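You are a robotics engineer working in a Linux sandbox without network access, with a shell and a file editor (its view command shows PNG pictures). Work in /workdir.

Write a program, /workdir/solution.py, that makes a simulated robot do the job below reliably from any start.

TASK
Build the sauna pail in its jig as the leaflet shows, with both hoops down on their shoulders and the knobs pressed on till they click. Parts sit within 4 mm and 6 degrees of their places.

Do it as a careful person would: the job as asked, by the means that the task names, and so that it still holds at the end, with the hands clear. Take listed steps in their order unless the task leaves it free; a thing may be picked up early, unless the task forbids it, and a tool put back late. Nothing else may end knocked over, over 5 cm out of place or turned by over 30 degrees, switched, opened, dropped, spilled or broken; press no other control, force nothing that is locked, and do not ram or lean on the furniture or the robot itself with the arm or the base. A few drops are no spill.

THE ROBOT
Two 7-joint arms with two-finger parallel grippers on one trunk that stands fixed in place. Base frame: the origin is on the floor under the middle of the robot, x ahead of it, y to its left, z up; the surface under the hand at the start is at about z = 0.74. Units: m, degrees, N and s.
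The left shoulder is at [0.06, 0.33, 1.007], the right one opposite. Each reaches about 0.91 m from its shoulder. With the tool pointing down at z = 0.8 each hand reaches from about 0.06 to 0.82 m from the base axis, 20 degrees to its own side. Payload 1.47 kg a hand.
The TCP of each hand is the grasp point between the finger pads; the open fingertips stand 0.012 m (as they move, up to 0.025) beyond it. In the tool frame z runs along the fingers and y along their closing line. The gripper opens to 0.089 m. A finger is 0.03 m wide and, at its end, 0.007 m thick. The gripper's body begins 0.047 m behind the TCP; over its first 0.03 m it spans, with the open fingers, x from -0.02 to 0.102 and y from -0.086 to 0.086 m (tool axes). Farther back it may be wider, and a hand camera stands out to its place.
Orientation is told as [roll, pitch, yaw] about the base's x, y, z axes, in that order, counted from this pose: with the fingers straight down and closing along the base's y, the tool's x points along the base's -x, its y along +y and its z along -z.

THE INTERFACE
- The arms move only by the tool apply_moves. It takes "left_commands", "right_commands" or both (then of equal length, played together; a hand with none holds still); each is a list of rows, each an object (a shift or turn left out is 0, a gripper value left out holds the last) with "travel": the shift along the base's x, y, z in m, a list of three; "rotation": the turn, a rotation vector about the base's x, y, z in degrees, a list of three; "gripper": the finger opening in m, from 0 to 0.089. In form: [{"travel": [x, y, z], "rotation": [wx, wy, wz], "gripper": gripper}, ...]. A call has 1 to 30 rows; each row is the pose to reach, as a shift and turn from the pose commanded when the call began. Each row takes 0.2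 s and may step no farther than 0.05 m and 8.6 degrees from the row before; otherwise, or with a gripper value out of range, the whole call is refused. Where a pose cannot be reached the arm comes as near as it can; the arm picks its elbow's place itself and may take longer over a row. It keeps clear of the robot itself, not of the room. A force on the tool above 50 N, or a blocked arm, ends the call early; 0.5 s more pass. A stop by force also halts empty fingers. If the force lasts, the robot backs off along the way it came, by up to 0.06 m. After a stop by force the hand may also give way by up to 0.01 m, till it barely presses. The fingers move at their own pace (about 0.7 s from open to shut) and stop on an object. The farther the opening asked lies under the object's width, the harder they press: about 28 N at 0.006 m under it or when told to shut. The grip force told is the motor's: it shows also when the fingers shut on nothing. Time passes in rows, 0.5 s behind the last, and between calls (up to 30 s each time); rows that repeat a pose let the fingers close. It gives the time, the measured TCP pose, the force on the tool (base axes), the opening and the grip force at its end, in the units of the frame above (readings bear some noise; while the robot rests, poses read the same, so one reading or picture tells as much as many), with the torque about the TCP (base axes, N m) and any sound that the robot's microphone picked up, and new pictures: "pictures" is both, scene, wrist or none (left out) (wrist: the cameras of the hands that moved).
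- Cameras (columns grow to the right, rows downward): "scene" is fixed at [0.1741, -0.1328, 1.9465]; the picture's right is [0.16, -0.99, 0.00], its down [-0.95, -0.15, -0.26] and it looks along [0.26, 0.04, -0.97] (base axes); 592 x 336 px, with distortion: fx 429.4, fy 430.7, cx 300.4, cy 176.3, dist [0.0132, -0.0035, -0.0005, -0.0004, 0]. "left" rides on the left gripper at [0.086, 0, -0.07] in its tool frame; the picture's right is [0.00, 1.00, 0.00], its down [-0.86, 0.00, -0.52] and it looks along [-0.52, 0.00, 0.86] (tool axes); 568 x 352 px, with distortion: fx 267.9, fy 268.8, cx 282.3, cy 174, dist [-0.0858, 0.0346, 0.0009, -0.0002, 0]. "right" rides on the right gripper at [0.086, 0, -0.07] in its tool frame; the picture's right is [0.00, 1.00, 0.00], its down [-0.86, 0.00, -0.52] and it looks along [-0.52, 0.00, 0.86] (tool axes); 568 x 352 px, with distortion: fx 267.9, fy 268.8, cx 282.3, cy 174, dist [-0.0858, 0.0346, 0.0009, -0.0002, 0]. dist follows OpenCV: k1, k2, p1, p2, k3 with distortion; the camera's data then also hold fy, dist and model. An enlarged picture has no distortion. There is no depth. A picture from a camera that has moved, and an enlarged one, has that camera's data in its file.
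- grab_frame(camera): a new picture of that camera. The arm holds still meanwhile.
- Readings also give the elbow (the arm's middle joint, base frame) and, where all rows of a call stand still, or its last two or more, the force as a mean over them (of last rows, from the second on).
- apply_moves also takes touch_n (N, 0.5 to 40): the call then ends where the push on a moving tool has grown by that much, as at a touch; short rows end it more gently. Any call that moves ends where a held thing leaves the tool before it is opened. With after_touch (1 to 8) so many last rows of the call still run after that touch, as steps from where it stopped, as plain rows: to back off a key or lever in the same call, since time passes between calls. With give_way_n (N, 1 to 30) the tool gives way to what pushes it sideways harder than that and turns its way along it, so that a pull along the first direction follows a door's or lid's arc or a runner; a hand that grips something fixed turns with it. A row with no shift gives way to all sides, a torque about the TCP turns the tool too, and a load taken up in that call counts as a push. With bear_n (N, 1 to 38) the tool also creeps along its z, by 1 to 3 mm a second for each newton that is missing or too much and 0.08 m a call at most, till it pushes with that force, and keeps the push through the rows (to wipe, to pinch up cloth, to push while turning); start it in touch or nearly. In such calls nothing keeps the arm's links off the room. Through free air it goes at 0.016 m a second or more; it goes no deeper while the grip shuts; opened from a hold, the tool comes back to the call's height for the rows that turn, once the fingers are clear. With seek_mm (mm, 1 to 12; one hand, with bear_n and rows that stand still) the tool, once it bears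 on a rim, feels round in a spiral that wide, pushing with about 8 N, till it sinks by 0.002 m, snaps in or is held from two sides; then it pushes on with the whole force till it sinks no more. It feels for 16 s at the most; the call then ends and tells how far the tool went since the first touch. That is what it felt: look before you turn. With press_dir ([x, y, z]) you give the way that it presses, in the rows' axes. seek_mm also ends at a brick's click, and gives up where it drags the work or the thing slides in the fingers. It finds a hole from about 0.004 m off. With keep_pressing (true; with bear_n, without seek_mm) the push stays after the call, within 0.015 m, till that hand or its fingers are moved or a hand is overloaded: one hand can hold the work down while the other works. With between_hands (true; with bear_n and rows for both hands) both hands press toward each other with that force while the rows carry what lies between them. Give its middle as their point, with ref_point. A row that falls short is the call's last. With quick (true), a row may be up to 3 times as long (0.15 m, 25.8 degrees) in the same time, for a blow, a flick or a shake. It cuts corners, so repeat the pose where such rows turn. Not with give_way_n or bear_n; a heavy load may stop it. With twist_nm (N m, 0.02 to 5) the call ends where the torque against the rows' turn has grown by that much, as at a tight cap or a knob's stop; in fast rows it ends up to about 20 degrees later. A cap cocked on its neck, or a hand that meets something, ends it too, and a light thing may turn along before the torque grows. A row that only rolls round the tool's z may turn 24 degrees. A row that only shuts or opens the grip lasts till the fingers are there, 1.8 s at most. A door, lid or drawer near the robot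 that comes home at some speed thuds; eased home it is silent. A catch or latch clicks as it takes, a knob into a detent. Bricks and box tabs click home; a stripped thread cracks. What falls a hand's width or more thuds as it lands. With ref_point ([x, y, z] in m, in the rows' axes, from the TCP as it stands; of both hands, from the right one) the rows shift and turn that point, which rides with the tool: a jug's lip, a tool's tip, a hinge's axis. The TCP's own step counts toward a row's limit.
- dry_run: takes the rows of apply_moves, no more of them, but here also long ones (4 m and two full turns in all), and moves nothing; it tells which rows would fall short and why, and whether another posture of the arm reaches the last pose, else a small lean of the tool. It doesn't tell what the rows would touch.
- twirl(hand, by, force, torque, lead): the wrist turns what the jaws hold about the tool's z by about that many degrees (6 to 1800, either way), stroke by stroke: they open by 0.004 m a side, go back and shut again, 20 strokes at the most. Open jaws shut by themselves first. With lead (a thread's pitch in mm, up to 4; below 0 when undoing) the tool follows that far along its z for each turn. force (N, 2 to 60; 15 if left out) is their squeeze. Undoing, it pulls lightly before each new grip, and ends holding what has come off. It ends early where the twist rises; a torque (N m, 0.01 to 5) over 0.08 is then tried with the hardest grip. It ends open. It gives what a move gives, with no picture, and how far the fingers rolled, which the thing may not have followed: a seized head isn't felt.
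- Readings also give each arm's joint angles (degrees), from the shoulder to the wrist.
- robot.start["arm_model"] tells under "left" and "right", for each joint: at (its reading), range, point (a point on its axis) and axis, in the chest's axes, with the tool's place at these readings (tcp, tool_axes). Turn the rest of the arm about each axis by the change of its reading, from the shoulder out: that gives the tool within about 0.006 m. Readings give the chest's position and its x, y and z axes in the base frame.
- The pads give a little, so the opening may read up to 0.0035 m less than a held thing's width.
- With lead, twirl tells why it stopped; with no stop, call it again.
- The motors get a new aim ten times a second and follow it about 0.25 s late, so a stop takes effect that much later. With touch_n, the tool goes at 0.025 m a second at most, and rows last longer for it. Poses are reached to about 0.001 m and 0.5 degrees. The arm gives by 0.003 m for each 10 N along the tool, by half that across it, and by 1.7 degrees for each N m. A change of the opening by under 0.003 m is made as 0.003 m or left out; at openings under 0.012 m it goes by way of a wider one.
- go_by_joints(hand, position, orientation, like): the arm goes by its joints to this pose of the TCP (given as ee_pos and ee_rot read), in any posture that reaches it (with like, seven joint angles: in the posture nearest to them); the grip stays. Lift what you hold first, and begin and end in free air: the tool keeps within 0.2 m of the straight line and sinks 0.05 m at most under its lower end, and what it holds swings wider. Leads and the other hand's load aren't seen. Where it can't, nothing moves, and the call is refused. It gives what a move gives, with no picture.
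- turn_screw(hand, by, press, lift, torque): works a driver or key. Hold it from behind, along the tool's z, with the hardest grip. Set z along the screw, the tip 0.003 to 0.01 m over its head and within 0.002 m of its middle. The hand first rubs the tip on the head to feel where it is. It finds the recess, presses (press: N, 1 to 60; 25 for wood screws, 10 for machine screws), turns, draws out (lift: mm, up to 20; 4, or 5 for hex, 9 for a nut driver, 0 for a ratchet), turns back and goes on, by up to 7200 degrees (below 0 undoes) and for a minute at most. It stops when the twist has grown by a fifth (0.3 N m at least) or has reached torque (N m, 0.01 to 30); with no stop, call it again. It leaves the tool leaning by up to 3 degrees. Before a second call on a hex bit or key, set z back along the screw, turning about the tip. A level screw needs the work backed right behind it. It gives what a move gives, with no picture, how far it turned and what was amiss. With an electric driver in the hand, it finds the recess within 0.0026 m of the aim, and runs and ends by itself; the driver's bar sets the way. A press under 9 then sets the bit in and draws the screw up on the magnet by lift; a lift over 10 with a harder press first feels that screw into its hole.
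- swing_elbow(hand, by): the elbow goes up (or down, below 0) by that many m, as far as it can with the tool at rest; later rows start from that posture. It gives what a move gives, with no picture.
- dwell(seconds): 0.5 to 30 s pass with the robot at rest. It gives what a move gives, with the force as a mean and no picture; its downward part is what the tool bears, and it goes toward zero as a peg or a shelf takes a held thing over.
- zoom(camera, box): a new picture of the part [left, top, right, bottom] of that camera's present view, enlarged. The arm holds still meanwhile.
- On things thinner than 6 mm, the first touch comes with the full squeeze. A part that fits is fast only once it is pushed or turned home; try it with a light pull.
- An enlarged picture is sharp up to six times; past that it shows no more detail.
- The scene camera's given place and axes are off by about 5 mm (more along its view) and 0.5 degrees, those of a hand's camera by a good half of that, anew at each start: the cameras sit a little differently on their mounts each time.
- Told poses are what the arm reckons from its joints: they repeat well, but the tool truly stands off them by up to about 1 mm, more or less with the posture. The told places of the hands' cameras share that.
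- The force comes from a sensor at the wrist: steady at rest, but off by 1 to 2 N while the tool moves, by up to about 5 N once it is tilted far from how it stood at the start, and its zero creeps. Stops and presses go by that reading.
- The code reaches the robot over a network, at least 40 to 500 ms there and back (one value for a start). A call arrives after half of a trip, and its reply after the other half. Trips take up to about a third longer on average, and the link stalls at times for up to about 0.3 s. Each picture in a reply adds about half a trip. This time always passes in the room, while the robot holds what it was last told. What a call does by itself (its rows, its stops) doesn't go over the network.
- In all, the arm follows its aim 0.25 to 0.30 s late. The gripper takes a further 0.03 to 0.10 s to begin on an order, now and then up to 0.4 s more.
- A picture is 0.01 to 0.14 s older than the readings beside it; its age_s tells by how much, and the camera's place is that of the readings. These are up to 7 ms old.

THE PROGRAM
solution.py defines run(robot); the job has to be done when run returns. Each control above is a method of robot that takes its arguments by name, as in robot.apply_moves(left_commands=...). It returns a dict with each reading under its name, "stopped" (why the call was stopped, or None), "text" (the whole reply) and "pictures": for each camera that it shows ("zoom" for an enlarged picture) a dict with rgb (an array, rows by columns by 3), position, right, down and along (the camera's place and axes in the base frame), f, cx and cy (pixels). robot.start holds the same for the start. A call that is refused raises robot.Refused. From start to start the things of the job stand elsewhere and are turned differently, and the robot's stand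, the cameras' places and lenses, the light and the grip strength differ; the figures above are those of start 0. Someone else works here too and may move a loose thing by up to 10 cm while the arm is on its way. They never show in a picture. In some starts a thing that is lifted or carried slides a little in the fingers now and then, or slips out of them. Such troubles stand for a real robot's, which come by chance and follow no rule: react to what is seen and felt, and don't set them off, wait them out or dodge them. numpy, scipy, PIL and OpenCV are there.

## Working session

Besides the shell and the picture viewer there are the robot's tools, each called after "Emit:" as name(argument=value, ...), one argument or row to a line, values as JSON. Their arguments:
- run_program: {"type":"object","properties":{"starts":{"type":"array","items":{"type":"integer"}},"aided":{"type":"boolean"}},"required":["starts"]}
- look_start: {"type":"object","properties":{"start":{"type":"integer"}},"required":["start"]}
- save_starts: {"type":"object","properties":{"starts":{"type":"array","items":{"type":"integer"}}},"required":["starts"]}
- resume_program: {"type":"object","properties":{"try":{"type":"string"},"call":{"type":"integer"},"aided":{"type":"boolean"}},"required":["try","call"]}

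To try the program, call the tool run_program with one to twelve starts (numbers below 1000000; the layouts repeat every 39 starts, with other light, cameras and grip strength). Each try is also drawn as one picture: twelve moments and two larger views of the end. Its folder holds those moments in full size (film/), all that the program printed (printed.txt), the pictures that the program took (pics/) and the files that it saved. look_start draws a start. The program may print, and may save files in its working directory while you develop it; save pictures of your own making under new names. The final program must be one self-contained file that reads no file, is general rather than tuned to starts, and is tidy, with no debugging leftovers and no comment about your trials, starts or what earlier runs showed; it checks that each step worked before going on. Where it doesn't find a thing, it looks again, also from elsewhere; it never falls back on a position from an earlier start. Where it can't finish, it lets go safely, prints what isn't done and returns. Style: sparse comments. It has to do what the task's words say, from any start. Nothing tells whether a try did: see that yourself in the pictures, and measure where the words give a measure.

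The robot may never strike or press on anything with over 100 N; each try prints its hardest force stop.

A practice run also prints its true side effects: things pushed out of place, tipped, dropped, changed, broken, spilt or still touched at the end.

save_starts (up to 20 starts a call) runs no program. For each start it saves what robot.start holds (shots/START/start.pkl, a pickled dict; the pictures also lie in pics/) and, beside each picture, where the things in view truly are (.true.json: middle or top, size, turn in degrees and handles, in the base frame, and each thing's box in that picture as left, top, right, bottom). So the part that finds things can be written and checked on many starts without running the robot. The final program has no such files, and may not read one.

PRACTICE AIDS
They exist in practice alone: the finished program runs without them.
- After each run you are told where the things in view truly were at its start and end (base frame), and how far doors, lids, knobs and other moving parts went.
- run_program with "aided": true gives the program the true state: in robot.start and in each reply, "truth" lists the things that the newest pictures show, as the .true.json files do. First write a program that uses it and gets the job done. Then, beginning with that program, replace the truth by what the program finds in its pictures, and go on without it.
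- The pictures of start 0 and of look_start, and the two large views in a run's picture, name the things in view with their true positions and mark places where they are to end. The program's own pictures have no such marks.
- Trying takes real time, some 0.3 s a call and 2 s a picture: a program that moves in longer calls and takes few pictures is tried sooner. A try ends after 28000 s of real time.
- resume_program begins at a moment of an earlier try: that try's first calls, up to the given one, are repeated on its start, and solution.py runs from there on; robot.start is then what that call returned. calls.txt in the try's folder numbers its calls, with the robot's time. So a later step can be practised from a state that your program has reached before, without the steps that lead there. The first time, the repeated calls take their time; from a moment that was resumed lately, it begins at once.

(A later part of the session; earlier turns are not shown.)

Emit:
run_program(
  starts=[43,45,46,47,48,53],
)

```text
start 43: the program ran to its end; ended at 1743 s after 962 calls; force stops 0; side effects: none; picture: runs/021_start43/film.png
truly, at the start (base frame, m): tall brown stave middle [0.445, -0.147, 0.839], turned -137.0 degrees; short pale stave middle [0.56, -0.151, 0.802], turned -83.0 degrees; short pale stave middle [0.643, -0.161, 0.802], turned -67.0 degrees; short pale stave middle [0.465, -0.4, 0.802], turned 179.0 degrees; short pale stave middle [0.478, -0.348, 0.802], turned 68.0 degrees; short pale stave middle [0.393, -0.455, 0.802], turned 83.0 degrees; short pale stave middle [0.453, -0.009, 0.802], turned 124.0 degrees; tall brown stave middle [0.624, 0.2, 0.839], turned -139.0 degrees; short pale stave middle [0.752, -0.003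, 0.802], turned 122.0 degrees; short pale stave middle [0.498, 0.386, 0.802], turned 43.0 degrees; short pale stave middle [0.711, -0.098, 0.802], turned 70.0 degrees; short pale stave middle [0.46, 0.164, 0.802], turned 154.0 degrees; short pale stave middle [0.412, 0.321, 0.802], turned -10.0 degrees; short pale stave middle [0.392, -0.089, 0.802], turned -86.0 degrees; wide copper hoop middle [0.69, 0.343, 0.748], turned 168.0 degrees; narrow copper hoop middle [0.709, -0.364, 0.748], turned 166.0 degrees
truly, at the end (base frame, m): tall brown stave middle [0.579, -0.106, 0.85], turned -90.0 degrees; short pale stave middle [0.558, -0.151, 0.802], turned -80.0 degrees; short pale stave middle [0.653, -0.049, 0.813], turned -13.0 degrees; short pale stave middle [0.638, -0.079, 0.812], turned -39.0 degrees; short pale stave middle [0.654, -0.013, 0.813], turned 13.0 degrees; short pale stave middle [0.548, 0.039, 0.813], turned 116.0 degrees; short pale stave middle [0.521, 0.018, 0.813], turned 142.0 degrees; tall brown stave middle [0.58, 0.045, 0.849], turned 90.0 degrees; short pale stave middle [0.752, -0.003, 0.802], turned 122.0 degrees; short pale stave middle [0.547, -0.098, 0.813], turned -116.0 degrees; short pale stave middle [0.612, -0.099, 0.812], turned -65.0 degrees; short pale stave middle [0.639, 0.017, 0.813], turned 38.0 degrees; short pale stave middle [0.52, -0.077, 0.813], turned -141.0 degrees; short pale stave middle [0.613, 0.038, 0.813], turned 64.0 degrees; wide copper hoop middle [0.69, 0.343, 0.748], turned 168.0 degrees; narrow copper hoop middle [0.709, -0.364, 0.748], turned 166.0 degrees
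lt; missing [] []
@524  short stops 0 left [ 0.453 -0.009  0.803] tilt 0 tool 2 2 w 0.0116 0.0 0.0 to [0.527 0.012 0.75 ]
  pick 0.6 2.23 [0.0003 0.6521]
  grip 0.011 [ 0.08 -0.17  0.14] [0.0004 0.2969]
  held 0.27 0 [-0.  -0.1  0.2] [-0.2 -0.4  0. ]
  target 0.33 [ 0.5 -0.3 -0. ]
  lower False [-0.3  0.4  0.5]
  lower True [ 0.1 -0.2  4.1]
  placed 0.25 [ 0.3 -0.1  0.2] [-0.3  0.2  0.6]
Looking again: a short stave does not seem to be in its place.
@554 stock stock 11 built; missing [] []
@604  short stops 0 left [0.411 0.322 0.802] tilt 0 tool 2 2 w 0.0116 0.0 0.0 to [ 0.527 -0.073  0.75 ]
  pick 0.61 2.94 [0.0009 1.2034]
  grip 0.011 [ 0.05 -0.28 -0.17] [0.0007 0.3714]
  held 0.49 0 [-1.3 -0.4  0.1] [-0.3  0.5  0.6]
  target 0.31 [-0.6  0.1 -0. ]
  lower False [-0.4  0.  -0.1]
  lower True [ 0.2 -0.5  4.8]
  placed 0.19 [-0.9 -0.2 -0.1] [0.5 0.1 0.3]
Looking again: a short stave does not seem to be in its place.
@634 stock stock 12 built; missing [] []
@684  short stops 0 left [ 0.56  -0.151  0.802] tilt 0 tool 10 10 w 0.0116 0.0 0.0 to [ 0.513 -0.015  0.75 ]
  pick 0.5 2.44 [0.0014 0.2589]
  grip 0.011 [ 0.01 -0.44  0.05] [0.0002 0.1781]
  held 0.24 0 [ 0.1  0.  -0.3] [ 0.3 -0.5  0.2]
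Looking again: the short stave does not sit in the fingers as it should.
  lower True [-0.5  0.  14.8]
@709 stock stock 12 built; missing [] []
@759  short stops 0 left [ 0.558 -0.152  0.802] tilt 0 tool 5 5 w 0.0116 0.0 0.0 to [ 0.513 -0.015  0.75 ]
  pick 0.51 2.23 [0.0015 0.9194]
  grip 0.0258 [ 0.2 -0.1  1.4] [0.0106 0.6902]
Looking again: the fingers missed a part.
@771 stock stock 12 built; missing [] []
@821  short stops 0 left [ 0.558 -0.152  0.802] tilt 0 tool 5 5 w 0.0116 0.0 0.0 to [ 0.513 -0.015  0.75 ]
  pick 0.52 2.33 [0.0015 0.4013]
  grip 0.0255 [ 0.1 -0.5  1.4] [0.0112 0.1482]
Looking again: the fingers missed a part.
@834 stock stock 12 built; missing [] []
@884  short stops 0 left [ 0.558 -0.152  0.802] tilt 0 tool 5 5 w 0.0116 0.0 0.0 to [ 0.513 -0.015  0.75 ]
  pick 0.51 2.23 [0.0013 0.2788]
  grip 0.0251 [-0.3 -0.4  0.9] [0.0112 0.5867]
Looking again: the fingers missed a part.
@897 stock stock 12 built; missing [] []
@947  short stops 0 left [ 0.558 -0.152  0.803] tilt 0 tool 5 5 w 0.0116 0.0 0.0 to [ 0.513 -0.015  0.75 ]
  pick 0.51 2.27 [0.0016 1.5983]
  grip 0.0258 [ 0.  -0.7  1.7] [0.0109 0.4023]
Looking again: the fingers missed a part.
Not in place: short stave, short stave, wide hoop, narrow hoop, handle bar, knob, knob.
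clock 1743.4 cpu 192

start 45: the program ran to its end; ended at 1338 s after 741 calls; force stops 0; side effects: none; picture: runs/021_start45/film.png
truly, at the start (base frame, m): tall brown stave middle [0.424, -0.186, 0.839], turned -49.0 degrees; short pale stave middle [0.657, 0.0, 0.802], turned 99.0 degrees; short pale stave middle [0.656, -0.169, 0.802], turned -17.0 degrees; short pale stave middle [0.311, -0.102, 0.802], turned 24.0 degrees; short pale stave middle [0.433, -0.491, 0.802], turned 107.0 degrees; short pale stave middle [0.469, -0.408, 0.802], turned -176.0 degrees; short pale stave middle [0.29, -0.308, 0.802], turned 71.0 degrees; tall brown stave middle [0.344, 0.245, 0.839], turned -88.0 degrees; short pale stave middle [0.661, 0.118, 0.802], turned -104.0 degrees; short pale stave middle [0.536, 0.021, 0.802], turned -102.0 degrees; short pale stave middle [0.318, 0.021, 0.802], turned -171.0 degrees; short pale stave middle [0.605, -0.052, 0.802], turned 89.0 degrees; short pale stave middle [0.319, 0.365, 0.802], turned 18.0 degrees; short pale stave middle [0.365, -0.124, 0.802], turned -130.0 degrees; wide copper hoop middle [0.686, 0.304, 0.748], turned -83.0 degrees; narrow copper hoop middle [0.61, -0.428, 0.748], turned 178.0 degrees
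truly, at the end (base frame, m): tall brown stave middle [0.48, -0.156, 0.849], turned -90.0 degrees; short pale stave middle [0.446, -0.012, 0.813], turned 117.0 degrees; short pale stave middle [0.421, -0.129, 0.812], turned -142.0 degrees; short pale stave middle [0.554, -0.063, 0.812], turned 13.0 degrees; short pale stave middle [0.447, -0.149, 0.812], turned -116.0 degrees; short pale stave middle [0.513, -0.148, 0.812], turned -64.0 degrees; short pale stave middle [0.406, -0.063, 0.812], turned 168.0 degrees; tall brown stave middle [0.48, -0.006, 0.849], turned 90.0 degrees; short pale stave middle [0.42, -0.033, 0.812], turned 142.0 degrees; short pale stave middle [0.539, -0.033, 0.812], turned 39.0 degrees; short pale stave middle [0.554, -0.097, 0.812], turned -13.0 degrees; short pale stave middle [0.539, -0.127, 0.812], turned -39.0 degrees; short pale stave middle [0.406, -0.097, 0.812], turned -167.0 degrees; short pale stave middle [0.513, -0.012, 0.813], turned 64.0 degrees; wide copper hoop middle [0.48, -0.08, 0.788], turned -2.0 degrees; narrow copper hoop middle [0.48, -0.08, 0.854], turned -85.0 degrees
18, [0.1, -0.5, -0.9]), ('s', 0.32, 1.81, [1.0, 0.8, -0.5]), ('s', 0.18, 0.82, [0.6, -0.7, -1.4]), ('s', 0.29, 0.77, [0.8, 1.8, -0.8]), ('s', 0.35, 1.4, [1.2, -1.4, -1.5]), ('s', 0.4, 1.11, [0.6, 0.4, -1.3]), ('w', 0.42, 2.6, [-0.4, -0.6, 1.9]), ('n', 0.49, 2.66, [-0.4, -0.1, 0.5])]
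@627  bar stops 0 left [0.335 0.33  0.747] tilt 0 tool 0 0 w 0.022 0.7 0.0 to [ 0.479 -0.08   0.925]
  pick 0.93 3.0 [0.0002 0.0205]
  grip 0.022 [-1.77 -0.28  0.6 ] [0.0007 0.3714]
  held 0.84 0 [-0.2 -0.3  0.2] [-0.  -0.3 -0.1]
  held 0.84 0 [-0.   0.   0.1] [-0.  -0.1 -0. ]
  peg 0.49 [-69.9  -1.2  23.2]
  peg 0.61 [69.8 -0.9 23.3]
  held 0.82 0 [ 0.2 -0.  -0.1] [ 0.1  0.  -0. ]
  lower False [-0.6  0.2 -0.6]
  lower False [-0.   0.5  0.2]
  lower False [-0.3 -0.8  4. ]
  placed 0.8 [-0.9 -0.8 -0.1] [ 0.3 -0.2  0.1]
@665  knob stops 0 right [ 0.405 -0.325  0.749] tilt 0 tool 0 0 w 0.022 0.0 0.0 to [ 0.479 -0.011  0.939]
  pick 0.73 2.49 [0.0007 2.4571]
  grip 0.0216 [-0.87 -0.14 -0.22] [0.0002 0.3374]
  held 0.6 0 [-0.3  0.2 -0.3] [-0.1 -0.3 -0. ]
  target 0.6 [-0.8  0.1 -0. ]
  lower True [ 0.2 -0.3  2.9]
  press 15 None [ 1.3 -1.  -2.8] [-0.9 -0.1  0.6]
  press 22 None [ 1.6 -1.8 -3.9] [-2.1 -1.1 21.3]
  press 30 snap [ 3.3 -3.8 -5.1] [-3.9 -2.5 42. ]
  placed 0.55 [-0.4 -0.2 -0.6] [ 0.2 -0.1 -0. ]
@697  knob stops 0 right [ 0.343 -0.395  0.749] tilt 0 tool 0 0 w 0.022 0.4 0.0 to [ 0.479 -0.15   0.939]
  pick 0.68 2.53 [0.0009 3.015 ]
  grip 0.0216 [-0.75 -0.13 -0.49] [0.0007 0.155 ]
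  held 0.43 0 [-0.4  0.2 -0.3] [-0.  -0.1 -0. ]
  target 0.52 [-1.1  0.2 -0. ]
  lower True [-0.2 -0.1 11.9]
  lower True [0.1 0.1 3.4]
  press 15 snap [ 1.4 -2.2 -2. ] [-0.8 -0.5  0.1]
  placed 0.27 [-0.2  0.1 -0.4] [ 0.3 -0.3  0.1]
@729 examine examined [('t', 0.41, 2.67, [-0.5, 0.4, -1.5]), ('t', 0.45, 2.61, [-0.2, -0.2, -0.2]), ('s', 0.33, 1.91, [1.2, -0.3, -1.8]), ('s', 0.34, 2.07, [1.1, 0.3, -1.5]), ('s', 0.18, 1.63, [0.5, -1.6, -0.2]), ('s', 0.24, 1.13, [0.6, -0.3, -1.9]), ('s', 0.25, 1.68, [0.7, 1.6, -1.0]), ('s', 0.34, 1.17, [0.6, 0.4, -1.5]), ('s', 0.24, 0.47, [1.0, 0.6, -1.2]), ('s', 0.35, 1.32, [1.0, 0.9, -0.7]), ('s', 0.25, 0.22, [1.2, -1.2, -1.2]), ('s', 0.33, -0.4, [1.1, 1.1, -0.8]), ('s', 0.3, 1.92, [1.0, -0.5, -1.5]), ('s', 0.36, 1.68, [0.6, 0.5, -1.3]), ('w', 0.46, 2.58, [-0.1, -0.0, 1.7]), ('n', 0.51, 2.78, [0.1, 0.0, 0.4]), ('b', 0.53, 2.9, [-0.1, 0.8, -0.8]), ('k', 0.33, 0.68, [-0.1, 0.3, -0.5]), ('k', 0.33, 0.69, [-0.3, 0.0, -0.3])]
The pail is built.
clock 1337.8 cpu 65

start 46: the program ran to its end; ended at 1525 s after 883 calls; force stops 0; side effects: none; picture: runs/021_start46/film.png
truly, at the start (base frame, m): tall brown stave middle [0.569, 0.004, 0.839], turned -78.0 degrees; short pale stave middle [0.473, -0.144, 0.802], turned 124.0 degrees; short pale stave middle [0.411, -0.142, 0.802], turned 66.0 degrees; short pale stave middle [0.578, -0.113, 0.802], turned -22.0 degrees; short pale stave middle [0.267, -0.025, 0.802], turned 87.0 degrees; short pale stave middle [0.577, -0.31, 0.802], turned 176.0 degrees; short pale stave middle [0.26, -0.476, 0.802], turned 64.0 degrees; tall brown stave middle [0.537, 0.072, 0.839], turned 16.0 degrees; short pale stave middle [0.629, -0.003, 0.802], turned 179.0 degrees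; short pale stave middle [0.603, 0.134, 0.802], turned -95.0 degrees; short pale stave middle [0.271, 0.027, 0.802], turned 22.0 degrees; short pale stave middle [0.345, 0.084, 0.802], turned -89.0 degrees; short pale stave middle [0.262, 0.287, 0.802], turned -135.0 degrees; short pale stave middle [0.467, 0.113, 0.802], turned -106.0 degrees; wide copper hoop middle [0.539, 0.366, 0.748], turned -160.0 degrees; narrow copper hoop middle [0.465, -0.408, 0.748], turned -90.0 degrees
truly, at the end (base frame, m): tall brown stave middle [0.43, 0.045, 0.849], turned 89.0 degrees; short pale stave middle [0.372, -0.077, 0.812], turned -142.0 degrees; short pale stave middle [0.357, -0.047, 0.812], turned -167.0 degrees; short pale stave middle [0.397, 0.039, 0.812], turned 115.0 degrees; short pale stave middle [0.504, -0.013, 0.812], turned 12.0 degrees; short pale stave middle [0.398, -0.098, 0.812], turned -115.0 degrees; short pale stave middle [0.463, 0.038, 0.813], turned 64.0 degrees; tall brown stave middle [0.431, -0.106, 0.849], turned -89.0 degrees; short pale stave middle [0.489, 0.017, 0.812], turned 39.0 degrees; short pale stave middle [0.504, -0.047, 0.812], turned -13.0 degrees; short pale stave middle [0.372, 0.018, 0.812], turned 141.0 degrees; short pale stave middle [0.489, -0.077, 0.812], turned -38.0 degrees; short pale stave middle [0.357, -0.014, 0.812], turned 167.0 degrees; short pale stave middle [0.464, -0.098, 0.812], turned -64.0 degrees; wide copper hoop middle [0.431, -0.03, 0.788], turned 25.0 degrees; narrow copper hoop middle [0.43, -0.03, 0.854], turned -146.0 degrees
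1.5]), ('s', 0.36, 1.6, [0.3, 0.2, -1.6]), ('s', 0.28, 0.13, [0.7, -0.6, -1.8]), ('s', 0.25, -0.41, [0.5, -0.6, -1.8]), ('s', 0.33, 0.92, [1.1, -0.0, -2.2]), ('s', 0.3, 0.67, [0.2, -0.2, -2.1]), ('w', 0.45, 2.3, [0.1, -0.8, 1.7]), ('n', 0.53, 2.29, [0.1, -0.4, -0.1])]
@724  bar stops 0 left [0.342 0.303 0.747] tilt 0 tool 0 0 w 0.022 0.6 0.0 to [ 0.43  -0.03   0.925]
  pick 0.93 3.0 [0.0005 0.0056]
  grip 0.022 [-1.1   0.16 -0.25] [0.0002 0.3553]
  held 0.83 0 [0.1 0.2 0.7] [-0.  -0.2  0.1]
  held 0.85 0 [-0.   0.   0.2] [-0.  -0.2  0. ]
  peg 0.45 [-70.7  -0.5  23.3]
  peg 0.56 [68.4 -0.6 23.6]
  held 0.83 0 [-0.2 -0.  -0.3] [-0.   0.3 -0. ]
  lower False [-0.1 -0.4 -0.3]
  lower False [-0.1 -0.2  0.8]
  lower False [-0.4 -0.7  3.9]
  placed 0.77 [-0.5 -0.4  0.1] [ 0.1  0.1 -0. ]
@760  knob stops 0 left [ 0.246 -0.07   0.749] tilt 0 tool 0 0 w 0.022 0.0 0.0 to [0.43  0.039 0.939]
  pick 0.72 2.63 [0.0015 4.4904]
  grip 0.0216 [-0.83 -0.2   0.45] [0.0011 0.3343]
  held 0.53 0 [-0.4  0.3  0.3] [-0.1 -0.3  0. ]
  target 0.63 [-0.3 -0.1 -0. ]
  lower True [0.3 0.  4. ]
  press 15 snap [-0.9 -0.9 -2.2] [-0.6  0.1  1. ]
  placed 0.31 [ 0.2  0.8 -0.2] [-0.3 -0.1  0. ]
@788  knob stops 0 right [ 0.338 -0.334  0.749] tilt 0 tool 0 0 w 0.022 0.7 0.0 to [ 0.43  -0.1    0.939]
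  pick 0.74 2.33 [0.0004 0.6127]
  grip 0.0216 [ 0.64  0.09 -0.04] [0.0012 0.3549]
  held 0.37 0 [ 0.4 -0.   0.7] [ 0.  -0.3  0. ]
  target 0.48 [ 0.8  0.8 -0. ]
  lower True [-0.1 -0.1  2.5]
  press 15 None [ 2.1 -2.4  0.2] [ 0.3 -0.3  1.5]
  press 22 snap [ 3.  -3.2 -2.6] [-1.7  0.  20.6]
  placed 0.18 [ 0.  -0.5 -0.4] [ 0.1  0.  -0. ]
Looking again: a knob does not seem to be in its place.
@820 stock stock 19 built; missing [] []
@871 examine examined [('t', 0.49, 2.64, [1.0, 0.7, -1.9]), ('t', 0.47, 2.51, [0.6, 0.9, -1.7]), ('s', 0.32, 2.27, [0.9, 0.2, -1.6]), ('s', 0.39, 2.05, [0.5, 0.8, -1.7]), ('s', 0.21, 1.67, [0.1, 0.8, -1.2]), ('s', 0.24, 1.58, [-0.2, 0.4, -0.6]), ('s', 0.39, 1.59, [1.2, 0.3, -0.8]), ('s', 0.37, 1.71, [0.3, -0.3, -1.5]), ('s', 0.32, 1.09, [0.8, 0.4, -1.0]), ('s', 0.35, -0.12, [0.3, -0.7, -0.7]), ('s', 0.35, 0.02, [1.0, -0.6, -1.7]), ('s', 0.33, -0.06, [0.5, -1.0, -1.6]), ('s', 0.37, 1.94, [0.5, 0.0, -2.0]), ('s', 0.33, 1.31, [0.4, -0.2, -2.0]), ('w', 0.53, 2.4, [0.3, -1.1, 1.7]), ('n', 0.61, 2.39, [0.4, -0.2, -0.1]), ('b', 0.62, 2.91, [-0.4, 0.5, -0.8]), ('k', 0.31, 0.54, [0.8, 0.7, -0.5]), ('k', 0.31, 0.68, [-0.4, -0.5, -0.4])]
The pail is built.
clock 1525.3 cpu 91

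start 47: the program ran to its end; ended at 1875 s after 930 calls; force stops 0; side effects: none; picture: runs/021_start47/film.png
truly, at the start (base frame, m): tall brown stave middle [0.547, 0.033, 0.839], turned -179.0 degrees; short pale stave middle [0.541, -0.251, 0.802], turned 104.0 degrees; short pale stave middle [0.301, -0.139, 0.802], turned 128.0 degrees; short pale stave middle [0.343, -0.361, 0.802], turned 177.0 degrees; short pale stave middle [0.351, -0.147, 0.802], turned 157.0 degrees; short pale stave middle [0.3, -0.36, 0.802], turned 91.0 degrees; short pale stave middle [0.244, -0.237, 0.802], turned -120.0 degrees; tall brown stave middle [0.587, 0.18, 0.839], turned 86.0 degrees; short pale stave middle [0.589, 0.014, 0.802], turned 25.0 degrees; short pale stave middle [0.256, -0.09, 0.802], turned -111.0 degrees; short pale stave middle [0.275, 0.205, 0.802], turned -158.0 degrees; short pale stave middle [0.554, -0.077, 0.802], turned -158.0 degrees; short pale stave middle [0.3, 0.07, 0.802], turned -132.0 degrees; short pale stave middle [0.281, 0.277, 0.802], turned 135.0 degrees; wide copper hoop middle [0.486, 0.316, 0.748], turned 166.0 degrees; narrow copper hoop middle [0.41, -0.526, 0.748], turned 64.0 degrees
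truly, at the end (base frame, m): tall brown stave middle [0.43, -0.106, 0.849], turned -90.0 degrees; short pale stave middle [0.371, -0.078, 0.812], turned -141.0 degrees; short pale stave middle [0.489, 0.017, 0.812], turned 39.0 degrees; short pale stave middle [0.371, 0.018, 0.813], turned 141.0 degrees; short pale stave middle [0.503, -0.048, 0.812], turned -12.0 degrees; short pale stave middle [0.398, -0.098, 0.812], turned -115.0 degrees; short pale stave middle [0.357, -0.048, 0.812], turned -167.0 degrees; tall brown stave middle [0.43, 0.044, 0.849], turned 90.0 degrees; short pale stave middle [0.397, 0.039, 0.813], turned 116.0 degrees; short pale stave middle [0.463, 0.038, 0.812], turned 64.0 degrees; short pale stave middle [0.462, -0.099, 0.812], turned -64.0 degrees; short pale stave middle [0.488, -0.078, 0.812], turned -39.0 degrees; short pale stave middle [0.504, -0.013, 0.812], turned 13.0 degrees; short pale stave middle [0.356, -0.012, 0.812], turned 168.0 degrees; wide copper hoop middle [0.43, -0.03, 0.789], turned -42.0 degrees; narrow copper hoop middle [0.43, -0.03, 0.854], turned -51.0 degrees
41 [-0.33  0.1  -0.33] [0.0007 0.1352]
  held 0.56 0 [-0.3 -0.4  0.1] [-1.   0.  -0.2]
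  target 0.39 [-0.2  0.  -0. ]
  lower False [-0.5 -0.4  0. ]
  held 0.52 0 [-0.  -0.1  0.9] [0.7 0.4 0. ]
@592 drop @595 examine examined [('t', 0.54, 2.7, [0.6, -0.6, -0.8]), ('t', 0.53, 2.72, [0.8, -0.3, -0.9]), ('s', 0.35, 2.03, [0.5, 0.3, -2.0]), ('s', 0.36, 2.4, [1.0, -1.3, -2.2]), ('s', 0.31, 1.72, [1.0, 0.6, -2.0]), ('s', 0.31, 2.2, [0.4, -1.8, -2.3]), ('s', 0.39, 1.52, [1.4, 0.0, -1.5]), ('s', 0.43, 2.03, [0.0, -0.8, -1.5]), ('s', 0.38, 1.04, [1.2, -1.4, -1.3]), ('s', 0.44, 2.42, [-0.0, -0.1, -1.2]), ('s', 0.31, 0.98, [0.7, -1.9, -1.4]), ('s', 0.31, 1.44, [1.0, 0.1, -1.5]), ('s', 0.49, 1.62, [1.0, -0.9, -1.7]), ('s', 0.36, 1.78, [0.5, 0.8, -1.9]), ('w', 0.5, 2.54, [0.4, -0.1, 1.8]), ('n', 0.54, 2.72, [-0.2, -0.2, 0.2])]
@605  bar stops 0 left [0.306 0.382 0.747] tilt 0 tool 0 0 w 0.022 1.0 0.0 to [ 0.43  -0.03   0.925]
  pick 0.46 1.73 [0.0009 0.0065]
  grip 0.0221 [0.32 0.52 0.46] [0.0009 0.4038]
  held 0.89 0 [-2.  -0.2  0.3] [-0.  -0.2  0.1]
  held 0.88 0 [-1.   0.   0.3] [-0.   0.2 -0. ]
  peg 0.7 [-70.6  -0.   23.2]
  peg 0.6 [69.2 -0.8 23.5]
  held 0.88 0 [-0.5  0.   0.2] [-0.   0.1 -0. ]
  lower True [0.1 0.1 4.6]
  lower True [-0.5  0.3  4.1]
  lower False [-0.1 -0.6 -0.3]
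  lower True [ 0.9 -0.1  3.4]
  lower True [0.5 0.  3.1]
  lower False [ 0.5  0.5 -0.4]
  lower False [-0.6 -1.   3.1]
  placed 0.8 [-0.7 -0.9 -0.6] [0.2 0.7 0. ]
@655  knob stops 0 left [ 0.528 -0.132  0.749] tilt 0 tool 12 12 w 0.022 0.0 0.0 to [0.43  0.039 0.939]
  pick 0.69 2.62 [0.0009 3.8546]
  grip 0.0218 [0.17 0.06 0.52] [0.0011 0.2173]
  held 0.41 0 [ 0.8 -0.  -0.4] [-0.1 -0.   0. ]
  target 0.55 [ 0.4 -1.4 -0. ]
  lower True [0.5 0.  3.4]
  press 15 snap [ 2.6 -2.4 -0.6] [ 0.2  1.4 -0.3]
  placed 0.39 [ 0.2 -1.8 -0.3] [ 0.9  0.4 -0. ]
@682  Looking again: no way was found to bring a knob to the jig.
@682 stock stock 18 built; missing [] []
@732  Looking again: no way was found to bring a knob to the jig.
@732 stock stock 18 built; missing [] []
@781  Looking again: no way was found to bring a knob to the jig.
@781 stock stock 18 built; missing [] []
@830  Looking again: no way was found to bring a knob to the jig.
@830 stock stock 18 built; missing [] []
@879  Looking again: no way was found to bring a knob to the jig.
@879 stock stock 18 built; missing [] []
@928  Looking again: no way was found to bring a knob to the jig.
Not in place: wide hoop, knob.
clock 1874.7 cpu 125

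start 48: the program ran to its end; ended at 1235 s after 731 calls; force stops 0; side effects: none; picture: runs/021_start48/film.png
truly, at the start (base frame, m): tall brown stave middle [0.446, -0.147, 0.839], turned 46.0 degrees; short pale stave middle [0.707, -0.31, 0.802], turned -79.0 degrees; short pale stave middle [0.454, -0.476, 0.802], turned 121.0 degrees; short pale stave middle [0.343, -0.371, 0.802], turned -125.0 degrees; short pale stave middle [0.364, -0.013, 0.802], turned 42.0 degrees; short pale stave middle [0.331, -0.424, 0.802], turned 162.0 degrees; short pale stave middle [0.649, -0.152, 0.802], turned 102.0 degrees; tall brown stave middle [0.375, 0.092, 0.839], turned -73.0 degrees; short pale stave middle [0.667, -0.091, 0.802], turned 88.0 degrees; short pale stave middle [0.398, 0.238, 0.802], turned -163.0 degrees; short pale stave middle [0.674, 0.114, 0.802], turned -75.0 degrees; short pale stave middle [0.702, 0.064, 0.802], turned 64.0 degrees; short pale stave middle [0.358, 0.368, 0.802], turned -128.0 degrees; short pale stave middle [0.358, -0.091, 0.802], turned 167.0 degrees; wide copper hoop middle [0.693, 0.363, 0.748], turned -94.0 degrees; narrow copper hoop middle [0.575, -0.388, 0.748], turned -91.0 degrees
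truly, at the end (base frame, m): tall brown stave middle [0.531, 0.046, 0.849], turned 89.0 degrees; short pale stave middle [0.604, -0.046, 0.812], turned -13.0 degrees; short pale stave middle [0.472, 0.019, 0.812], turned 141.0 degrees; short pale stave middle [0.564, -0.098, 0.812], turned -65.0 degrees; short pale stave middle [0.457, -0.011, 0.812], turned 167.0 degrees; short pale stave middle [0.472, -0.078, 0.812], turned -142.0 degrees; short pale stave middle [0.564, 0.038, 0.812], turned 64.0 degrees; tall brown stave middle [0.53, -0.105, 0.849], turned -92.0 degrees; short pale stave middle [0.498, -0.099, 0.812], turned -117.0 degrees; short pale stave middle [0.499, 0.039, 0.813], turned 115.0 degrees; short pale stave middle [0.589, -0.076, 0.812], turned -39.0 degrees; short pale stave middle [0.457, -0.048, 0.812], turned -167.0 degrees; short pale stave middle [0.59, 0.017, 0.812], turned 38.0 degrees; short pale stave middle [0.604, -0.012, 0.812], turned 13.0 degrees; wide copper hoop middle [0.53, -0.03, 0.789], turned -132.0 degrees; narrow copper hoop middle [0.531, -0.03, 0.854], turned -38.0 degrees
-0.9, -0.1]), ('s', 0.41, 2.17, [-0.8, 0.1, -0.6]), ('s', 0.31, 2.46, [0.4, -0.1, -0.3]), ('s', 0.38, 2.39, [-0.6, 1.0, -0.3]), ('s', 0.36, 0.52, [0.9, -1.2, -1.1]), ('s', 0.41, 1.46, [0.4, 2.2, -1.5]), ('s', 0.28, -0.11, [1.5, -2.9, -1.4]), ('s', 0.26, -0.26, [0.6, 1.6, -1.5]), ('s', 0.43, 0.71, [1.2, -1.9, -1.8]), ('s', 0.4, 0.64, [1.0, 0.8, -1.9]), ('w', 0.57, 2.51, [-0.2, 0.0, 1.6]), ('n', 0.59, 2.66, [0.5, -0.0, 0.3])]
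@625  bar stops 0 left [0.495 0.35  0.747] tilt 0 tool 0 0 w 0.022 0.0 0.0 to [ 0.531 -0.029  0.925]
  pick 0.92 3.01 [0.0006 0.0197]
  grip 0.022 [-0.16  0.43  0.68] [0.0005 0.0312]
  held 0.83 0 [-0.4 -0.5 -0.5] [-0.1 -0.2  0. ]
  held 0.81 0 [0. 0. 0.] [-0.1 -0.   0. ]
  peg 0.49 [-70.4  -1.5  23.8]
  peg 0.61 [68.7 -1.5 24.2]
  held 0.82 0 [-0.  -0.  -0.3] [ 0.   0.3 -0. ]
  lower False [-0.2  0.2 -0.3]
  lower False [-0.2 -0.  -0.5]
  lower False [-0.4 -1.5  4.3]
  placed 0.82 [-0.1 -1.5  0.4] [0.6 0.3 0.1]
@661  knob stops 0 left [ 0.425 -0.282  0.749] tilt 0 tool 0 0 w 0.022 0.0 0.0 to [0.531 0.04  0.939]
  pick 0.76 2.47 [0.0008 1.2699]
  grip 0.022 [0.13 0.9  0.25] [0.0007 0.1634]
  held 0.53 0 [-0.6 -0.4 -0.7] [ 0.1 -0.3 -0. ]
  target 0.63 [ 0.3 -1.1  0. ]
  lower True [-0.3 -0.5  4.3]
  press 15 snap [-0.9 -0.9 -1.8] [-0.4  1.2  1.6]
  placed 0.4 [ 0.5 -1.5  0.3] [ 0.3  0.2 -0. ]
@690  knob stops 0 right [ 0.732 -0.168  0.749] tilt 0 tool 0 0 w 0.022 0.5 0.0 to [ 0.531 -0.098  0.939]
  pick 0.71 2.58 [0.0021 3.8131]
  grip 0.0216 [0.14 0.94 0.  ] [0.0008 0.2706]
  held 0.47 0 [-0.1  0.4 -0.2] [-0.1 -0.2 -0. ]
  target 0.41 [ 0.6 -0.2 -0. ]
  lower True [-0.1  0.2  3.5]
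  press 15 snap [ 1.2 -0.6 -3.2] [-0.6  0.9  0.1]
  placed 0.3 [-0.2  0.5 -0.1] [ 0.  -0.1  0. ]
@719 examine examined [('t', 0.52, 2.61, [1.0, -1.1, 0.0]), ('t', 0.46, 2.61, [-0.3, -0.1, 0.3]), ('s', 0.33, 2.18, [1.6, -0.5, -2.1]), ('s', 0.4, 2.12, [0.8, 0.9, -1.5]), ('s', 0.19, 1.45, [0.2, -1.1, -0.1]), ('s', 0.29, 1.67, [-0.8, 0.4, -0.5]), ('s', 0.29, 1.72, [0.4, -0.4, -0.4]), ('s', 0.3, 1.63, [0.2, 2.2, -0.4]), ('s', 0.43, -0.27, [1.0, -2.6, -1.3]), ('s', 0.35, 0.03, [0.9, 2.0, -1.8]), ('s', 0.34, -1.02, [1.2, -3.2, -1.6]), ('s', 0.33, 1.41, [0.6, 1.4, -1.5]), ('s', 0.43, 1.85, [1.0, -2.1, -1.8]), ('s', 0.4, 1.66, [0.8, 0.8, -2.0]), ('w', 0.58, 2.49, [-0.3, 0.1, 1.5]), ('n', 0.58, 2.68, [0.3, -0.2, 0.2]), ('b', 0.57, 2.9, [0.4, -0.8, -0.2]), ('k', 0.36, 0.87, [0.9, -1.3, -0.0]), ('k', 0.38, 0.67, [-0.0, -0.4, -0.1])]
The pail is built.
clock 1235.4 cpu 65

start 53: the program ran to its end; ended at 2304 s after 1295 calls; force stops 3, the hardest at 52 N; side effects: none; picture: runs/021_start53/film.png
truly, at the start (base frame, m): tall brown stave middle [0.605, -0.276, 0.839], turned -110.0 degrees; short pale stave middle [0.588, -0.167, 0.802], turned -120.0 degrees; short pale stave middle [0.58, 0.072, 0.802], turned -167.0 degrees; short pale stave middle [0.511, -0.267, 0.802], turned 81.0 degrees; short pale stave middle [0.234, -0.107, 0.802], turned 119.0 degrees; short pale stave middle [0.296, -0.139, 0.802], turned 165.0 degrees; short pale stave middle [0.287, -0.497, 0.802], turned -106.0 degrees; tall brown stave middle [0.612, 0.185, 0.839], turned 23.0 degrees; short pale stave middle [0.48, -0.144, 0.802], turned -86.0 degrees; short pale stave middle [0.494, 0.198, 0.802], turned -52.0 degrees; short pale stave middle [0.278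, -0.022, 0.802], turned 56.0 degrees; short pale stave middle [0.258, 0.217, 0.802], turned -158.0 degrees; short pale stave middle [0.261, 0.303, 0.802], turned -106.0 degrees; short pale stave middle [0.31, 0.093, 0.802], turned -37.0 degrees; wide copper hoop middle [0.437, 0.339, 0.748], turned 88.0 degrees; narrow copper hoop middle [0.479, -0.447, 0.748], turned 56.0 degrees
truly, at the end (base frame, m): tall brown stave middle [0.43, -0.106, 0.85], turned -90.0 degrees; short pale stave middle [0.398, -0.099, 0.813], turned -116.0 degrees; short pale stave middle [0.463, 0.034, 0.813], turned 63.0 degrees; short pale stave middle [0.504, -0.016, 0.813], turned 14.0 degrees; short pale stave middle [0.371, -0.078, 0.813], turned -143.0 degrees; short pale stave middle [0.489, 0.014, 0.813], turned 39.0 degrees; short pale stave middle [0.462, -0.099, 0.813], turned -64.0 degrees; tall brown stave middle [0.519, 0.14, 0.852], turned 180.0 degrees; short pale stave middle [0.373, 0.015, 0.813], turned 140.0 degrees; short pale stave middle [0.504, -0.049, 0.813], turned -12.0 degrees; short pale stave middle [0.356, -0.048, 0.813], turned -170.0 degrees; short pale stave middle [0.357, -0.015, 0.813], turned 165.0 degrees; short pale stave middle [0.4, 0.035, 0.813], turned 115.0 degrees; short pale stave middle [0.489, -0.079, 0.813], turned -38.0 degrees; wide copper hoop middle [0.43, -0.033, 0.789], turned 71.0 degrees; narrow copper hoop middle [0.431, -0.037, 0.854], turned -161.0 degrees
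]
  press 39 None [ 2.5 -5.4 -2.5] [-3.3  0.8 43.9]
  press 39 None [ 1.7 -1.5 -2.2] [-1.1  1.5  2.3]
Looking again: a knob did not click.
  lower True [ 0.1  0.7 19. ]
@1015 stock dropping tall 0.06820593386890615 -4.8163707100126585
dropping bar 0.02832892822990867 -4.979415570828906
stock 15 built; missing [] [('tall', [0.292, -0.123, 0.756], 93, 0.5, 2.78)]
@1065  tall stops 1 right [ 0.292 -0.123  0.756] tilt 93 tool 51 42 w 0.0356 1.6 0.5 to [0.516 0.145 0.75 ]
  pick 0.7 2.88 [0.0025 0.504 ]
  grip 0.0352 [ 0.43 -1.92  0.63] [0.0012 0.4715]
  held 0.63 0 [-1.3  0.   0.4] [ 0.1  0.4 -0.3]
  target 0.62 [0.  1.2 0. ]
  lower False [ 0.6 -0.3 -0.6]
  lower True [ 0.  -0.3  5.6]
  lower False [-1.4 -0.5  7.7]
@1093  tall stops 0 left [0.51  0.145 0.849] tilt 0 tool 0 0 w 0.009000000000000001 0.0 0.0 to [0.431 0.038 0.75 ]
Looking again: something has turned up.
@1097 stock stock 15 built; missing [] [('tall', [0.515, 0.145, 0.851], 3, 0.45, 2.55)]
@1147  tall stops 0 left [0.515 0.145 0.851] tilt 3 tool 3 0 w 0.009000000000000001 0.0 0.0 to [0.431 0.038 0.75 ]
  pick 0.62 3.02 [0.0017 0.6241]
  grip 0.0096 [-0.06  0.3  -0.8 ] [0.0012 0.7129]
  held 0.64 0 [-1.9 -0.5 -0.2] [ 0.6 -0.4  0.1]
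  target 0.39 [-0.1  1.5 -0. ]
  lower True [-1.  -0.3 83.2]
  held 0.65 0 [-0.9 -0.1  0.1] [-0.1  0.4 -0.2]
  target 0.38 [-0.1  1.7 -0. ]
  lower True [-0.2 -1.6 17.6]
  held 0.61 0 [ 0.1  0.1 -1. ] [0.  0.2 0. ]
  target 0.39 [ 0.   1.4 -0. ]
  lower False [-1.9  0.9 -0.2]
  lower True [ 6.7 -0.8 18.9]
  lower True [ 9.1 -1.9 20.2]
Looking again: a stave would not go in.
  lower True [-0.   0.4  3.1]
@1191 stock stock 15 built; missing [] [('tall', [0.517, 0.141, 0.851], 4, 0.46, 2.47)]
@1241  tall stops 0 left [0.517 0.141 0.851] tilt 4 tool 4 0 w 0.009000000000000001 0.0 0.0 to [0.431 0.038 0.75 ]
  pick 0.6 3.01 [0.001  0.3062]
  grip 0.0096 [-0.21  0.13 -0.66] [0.0006 0.2901]
  held 0.64 0 [-0.8 -0.6  0.1] [0.6 0.  0.5]
  target 0.43 [-0.2  1.6 -0. ]
  lower True [ 0.7 -1.  21.8]
  held 0.61 0 [-0.5 -0.   0.1] [-0.   0.6  0.1]
  target 0.41 [-0.2  1.5 -0. ]
  lower False [ 0.5 -0.2 -0.6]
  lower True [ 6.9 -0.5 21.1]
  lower True [ 6.1  0.1 25.6]
  lower True [ 6.2 -0.2 26.8]
  held 0.66 0 [-0.3  0.   0.3] [-0.1 -0.7 -0.1]
  target 0.42 [-0.4  1.6 -0. ]
  lower False [-0.   0.2 -0.6]
  lower True [ 7.5 -0.7 21.3]
Looking again: a stave would not go in.
  lower True [0.1 0.6 6.1]
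Not in place: tall stave, narrow hoop, handle bar, knob, knob.
clock 2303.5 cpu 164
```

```bash
cd /workdir && grep -n "" runs/021_start53/printed.txt | cut -c1-170 | sed -n '1,175p' | grep -v "pick 0\|  grip 0.011\|lower False"
```

```text
1:@0 stock stock 0 built; missing [] []
2:@85  tall stops 0 left [0.613 0.185 0.839] tilt 0 tool 0 0 w 0.009000000000000001 0.0 0.0 to [0.431 0.038 0.75 ]
4:  grip 0.0096 [ 0.15  0.02 -0.19] [0.0007 0.1009]
5:  held 0.67 0 [-0.8 -0.6 -0.2] [0.6 0.3 0.5]
6:  target 0.77 [ 0.1  0.7 -0. ]
8:  lower True [-0.4  0.1  3.7]
9:  placed 0.6 [-0.4  0.5  0. ] [-0.3  0.   0.3]
10:@116  tall stops 0 right [ 0.606 -0.278  0.839] tilt 0 tool 0 0 w 0.009000000000000001 0.0 0.0 to [ 0.43 -0.1   0.75]
12:  grip 0.0096 [0.13 0.16 0.09] [0.0003 0.3696]
13:  held 0.63 0 [-0.9 -0.2  0.2] [0.5 0.4 0.2]
14:  target 0.69 [ 0.5  1.  -0. ]
16:  lower True [-0.2  0.5  3.6]
17:  placed 0.64 [ 0.1  0.7 -0.3] [-0.4  0.  -0.3]
18:@147  short stops 0 left [0.581 0.072 0.802] tilt 0 tool 10 10 w 0.0116 0.0 0.5 to [0.461 0.031 0.75 ]
21:  held 0.52 0 [-0.5 -0.2  0.2] [ 0.2  0.4 -0.4]
22:  target 0.71 [ 0.6 -0.4 -0. ]
24:  lower True [-0.8  0.4  4.2]
25:  placed 0.5 [-0.2 -0.2 -0.2] [-0.3  0.2  0.1]
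26:@177  short stops 0 right [ 0.286 -0.499  0.803] tilt 0 tool 10 10 w 0.0116 0.0 0.5 to [ 0.46  -0.093  0.75 ]
29:  held 0.6 0 [-0.7  0.  -2. ] [-0.8 -1.3 -0.3]
30:  target 0.65 [ 0.8  0.2 -0. ]
32:  lower True [0.  0.1 3. ]
33:  placed 0.51 [ 0.7  0.4 -0.2] [-0.3  0.1 -0.3]
34:@208  short stops 0 left [ 0.296 -0.14   0.802] tilt 0 tool 2 2 w 0.0116 0.0 0.0 to [0.484 0.012 0.75 ]
37:  held 0.33 0 [-1.1 -0.2 -0.6] [ 0.1  0.5 -0.3]
38:  target 0.74 [ 0.  -0.3 -0. ]
40:  lower True [ 0.3 -0.3  4.7]
41:  placed 0.34 [-0.2 -0.3 -0.2] [-0.4  0.3  0.2]
42:@238  short stops 0 left [ 0.278 -0.023  0.802] tilt 0 tool 2 2 w 0.0116 0.0 0.0 to [ 0.484 -0.074  0.75 ]
45:Looking again: stopped in row 10 (left hand): the held thing left the tool; the commanded pose is now the measured one.
46:@252 stock stock 5 built; missing [] [('short', [0.296, -0.102, 0.749], 88, 0.58, 3.0)]
47:@303  short stops 0 left [0.31  0.092 0.802] tilt 0 tool 2 2 w 0.0116 0.0 0.0 to [ 0.484 -0.074  0.75 ]
50:  held 0.45 0 [-0.7 -0.3  0.4] [-0.2 -0.3  0.2]
51:  target 0.75 [-0.9  0.4 -0. ]
53:  lower True [0.6 0.7 4.5]
54:  placed 0.43 [-0.1  0.4 -0.2] [-0.2 -0.1  0. ]
55:@334  short stops 0 right [ 0.511 -0.269  0.803] tilt 0 tool 2 2 w 0.0116 0.0 0.0 to [ 0.498 -0.016  0.75 ]
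58:  held 0.48 0 [-1.6  0.3 -0.3] [ 0.4  0.5 -0.4]
59:  target 0.72 [-0.4 -1.9 -0. ]
61:  lower True [0.1 0.2 4.8]
62:  placed 0.31 [-0.4 -0.5  0. ] [ 0.   0.1 -0.4]
63:@364  short stops 0 left [0.494 0.197 0.802] tilt 0 tool 2 2 w 0.0116 0.0 0.0 to [ 0.497 -0.046  0.75 ]
66:  held 0.59 0 [-0.5 -0.3  1.1] [-0.   1.4 -0.8]
67:  target 0.65 [-0.3 -0.2 -0. ]
69:  lower True [-0.2  0.8  5.8]
70:  lower True [ 1.2 -0.9  7.7]
71:  placed 0.41 [-0.9  0.2  0.2] [ 0.4  0.4 -0.4]
72:@396  short stops 0 left [0.261 0.303 0.802] tilt 0 tool 20 20 w 0.0116 0.1 0.1 to [0.401 0.031 0.75 ]
75:  held 0.72 0 [-0.9 -0.5 -0.2] [0.  0.1 0.4]
76:  target 0.52 [-0.3  2.2 -0. ]
78:  lower True [-0.7 -0.5  4.4]
79:  placed 0.64 [-0.6  1.2 -0.7] [-0.1  0.1  0.1]
80:@423  short stops 0 left [ 0.589 -0.168  0.802] tilt 0 tool 10 10 w 0.0116 0.0 0.4 to [ 0.401 -0.093  0.75 ]
83:  held 0.3 0 [-0.4 -0.1  0.4] [-0.   0.2 -0.1]
84:  target 0.67 [-0.6  0.1 -0. ]
86:  lower True [-0.1  0.9  3.8]
87:  placed 0.59 [-0.8  0.3 -0.1] [-0.5  0.1 -0.5]
88:@452  short stops 0 left [ 0.48  -0.145  0.802] tilt 0 tool 2 2 w 0.0116 0.0 0.0 to [0.377 0.012 0.75 ]
91:  held 0.53 0 [ 0.4 -0.2 -0.2] [-0.1 -0.2 -0. ]
92:  target 0.38 [-0.3  0.1 -0. ]
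94:  lower True [-0.   0.3  4.7]
95:  placed 0.59 [-0.5  0.5 -0.1] [-0.5  0.3  0.1]
96:@479  short stops 0 right [ 0.233 -0.108  0.802] tilt 0 tool 2 2 w 0.0116 0.2 0.0 to [ 0.377 -0.073  0.75 ]
99:  held 0.5 0 [ 0.3 -0.  -0.3] [ 0.1 -0.2 -0.2]
100:  target 0.43 [-0.1 -0.3 -0. ]
102:  lower True [-1.2  0.4  4.2]
103:  placed 0.55 [0.1 0.1 0. ] [ 0.7  0.2 -0.4]
104:@510  short stops 0 left [0.258 0.217 0.802] tilt 0 tool 10 10 w 0.0116 0.2 0.0 to [ 0.364 -0.015  0.75 ]
107:  held 0.58 0 [-0.9 -0.5  0.1] [-0.3 -0.4  0.2]
108:  target 0.41 [-0.8  0.9 -0. ]
110:  lower True [-0.2  0.1  3.8]
111:  placed 0.59 [-0.9  0.9 -0.6] [-0.7  0.3  0.3]
112:@541  short stops 1 right [ 0.296 -0.102  0.749] tilt 88 tool 46 42 w 0.0356 0.6 0.5 to [ 0.471 -0.208  0.75 ]
114:  grip 0.0352 [-0.5   1.14 -0.48] [0.0004 0.2108]
115:  held 0.61 0 [-0.1 -0.1  1.1] [-0.1 -0.4  0.3]
116:  target 0.58 [ 0.8 -0.4  0. ]
118:  lower True [0.  0.1 5.9]
119:  lower True [-1.8 -0.3  8. ]
120:@571  short stops 0 left [ 0.464 -0.208  0.812] tilt 0 tool 2 2 w 0.0116 0.0 0.0 to [ 0.364 -0.046  0.75 ]
123:  held 0.59 0 [ 0.1 -0.6  0.2] [-0.4  0.  -0.2]
124:  target 0.47 [ 0.2 -1.4 -0. ]
126:  lower True [ 0.3 -0.3  5. ]
127:  placed 0.58 [1.1 0.  0. ] [ 0.4  0.3 -0.2]
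128:@602 examine examined [('t', 0.56, 3.0, [0.2, -0.1, -0.4]), ('t', 0.52, 2.96, [0.7, 0.7, -0.3]), ('s', 0.46, 2.55, [-0.5, -0.1, -1.0]), ('s', 0.43, 2.47, [1.0, -0.1, 
129:@612  wide stops 0 left [0.437 0.338 0.748] tilt 0 tool 0 0 w 0.0036000000000000003 0.0 0.0 to [ 0.431 -0.031  0.871]
131:  grip 0.0041 [ 0.19  0.72 -0.34] [0.0004 0.5791]
132:  held 0.73 0 [-1.  -1.2  0. ] [-1.2  0.1 -0.4]
133:  target 0.33 [-1.1  0.7  0. ]
135:  held 0.69 0 [ 0.1 -0.2 -0. ] [-0.2 -0.2 -0.1]
136:@637 drop @640 examine examined [('t', 0.55, 2.9, [-0.3, 0.1, -0.4]), ('t', 0.54, 2.9, [-1.1, -0.0, -0.2]), ('s', 0.39, 2.39, [-0.5, 0.3, -1.2]), ('s', 0.43, 2.26, [-
137:@650 examine examined [('t', 0.56, 2.91, [-0.3, 0.1, -0.2]), ('t', 0.54, 2.92, [-1.1, 0.0, 0.0]), ('s', 0.38, 2.46, [-0.3, 0.3, -1.4]), ('s', 0.45, 2.25, [-0.0, -0.2,
138:@660  narrow stops 0 right [ 0.479 -0.449  0.748] tilt 0 tool 0 0 w 0.0036000000000000003 0.0 0.0 to [ 0.431 -0.031  0.871]
140:  grip 0.0041 [-0.13  0.23 -0.07] [0.0002 0.3166]
141:  held 0.66 3 [ 0.6 -0.3  3.2] [-2.9 -0.6  0.1]
142:  target 0.33 [-0.4  0.2  0. ]
144:  held 0.63 0 [-0.  -0.1 -0. ] [-0.2  0.   0. ]
145:@685 drop @688 examine examined [('t', 0.51, 2.77, [-0.0, -0.2, -0.5]), ('t', 0.53, 2.78, [-0.2, -0.3, -0.3]), ('s', 0.39, 2.4, [-0.0, 0.2, -1.7]), ('s', 0.41, 2.3, [
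146:@698  bar stops 0 left [0.316 0.284 0.747] tilt 0 tool 0 0 w 0.022 1.0 0.0 to [ 0.431 -0.031  0.925]
147:Looking again: a handle bar is gone.
148:@706 stock stock 16 built; missing [] []
149:@756  bar stops 0 left [0.386 0.282 0.747] tilt 0 tool 0 0 w 0.022 0.0 0.0 to [ 0.431 -0.031  0.925]
151:  grip 0.0218 [ 0.3   0.35 -0.44] [0.001  0.6603]
152:  held 0.75 0 [ 0.7 -0.4  3. ] [ 0.1 -0.3 -0. ]
153:  held 0.8 0 [ 0.1 -0.   0.5] [ 0.1 -0.4  0. ]
154:  peg 0.47 [-68.7   0.1  23.9]
155:  peg 0.55 [69.2  0.1 23.8]
156:  held 0.79 0 [ 1.3 -0.1 -0.8] [ 0.1  0.1 -0. ]
160:  placed 0.76 [-1.2 -0.4  0.7] [0.4 0.2 0. ]
161:@794  knob stops 0 left [ 0.36  -0.137  0.749] tilt 0 tool 12 12 w 0.022 0.0 0.0 to [0.431 0.039 0.939]
163:  grip 0.0218 [ 0.2   0.5  -0.32] [0.0009 0.4604]
164:  held 0.41 0 [-0.1 -0.3 -0.8] [ 0.1 -0.1  0. ]
165:  target 0.65 [-0.2  0.2 -0. ]
166:  lower True [ 0.3 -1.1  3.4]
167:  press 15 None [ 1.2 -3.8 -0.5] [-0.4  0.5  1.6]
168:  press 22 None [ 1.9 -5.2 -0.5] [-0.5  0.7  2. ]
169:  press 30 None [ 2.3 -5.  -1.3] [-2.1  0.9 23.4]
170:  press 39 None [ 2.  -5.  -1.8] [-3.6  1.9 44.6]
171:  press 39 None [ 1.9 -3.9 -1.2] [-0.7  0.6  3.3]
172:Looking again: a knob did not click.
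173:  lower True [-0.3 -0.4  5.1]
174:@833 stock stock 17 built; missing [] []
175:@883  knob stops 0 left [ 0.359 -0.139  0.749] tilt 0 tool 12 12 w 0.022 0.0 0.0 to [0.431 0.039 0.939]
```

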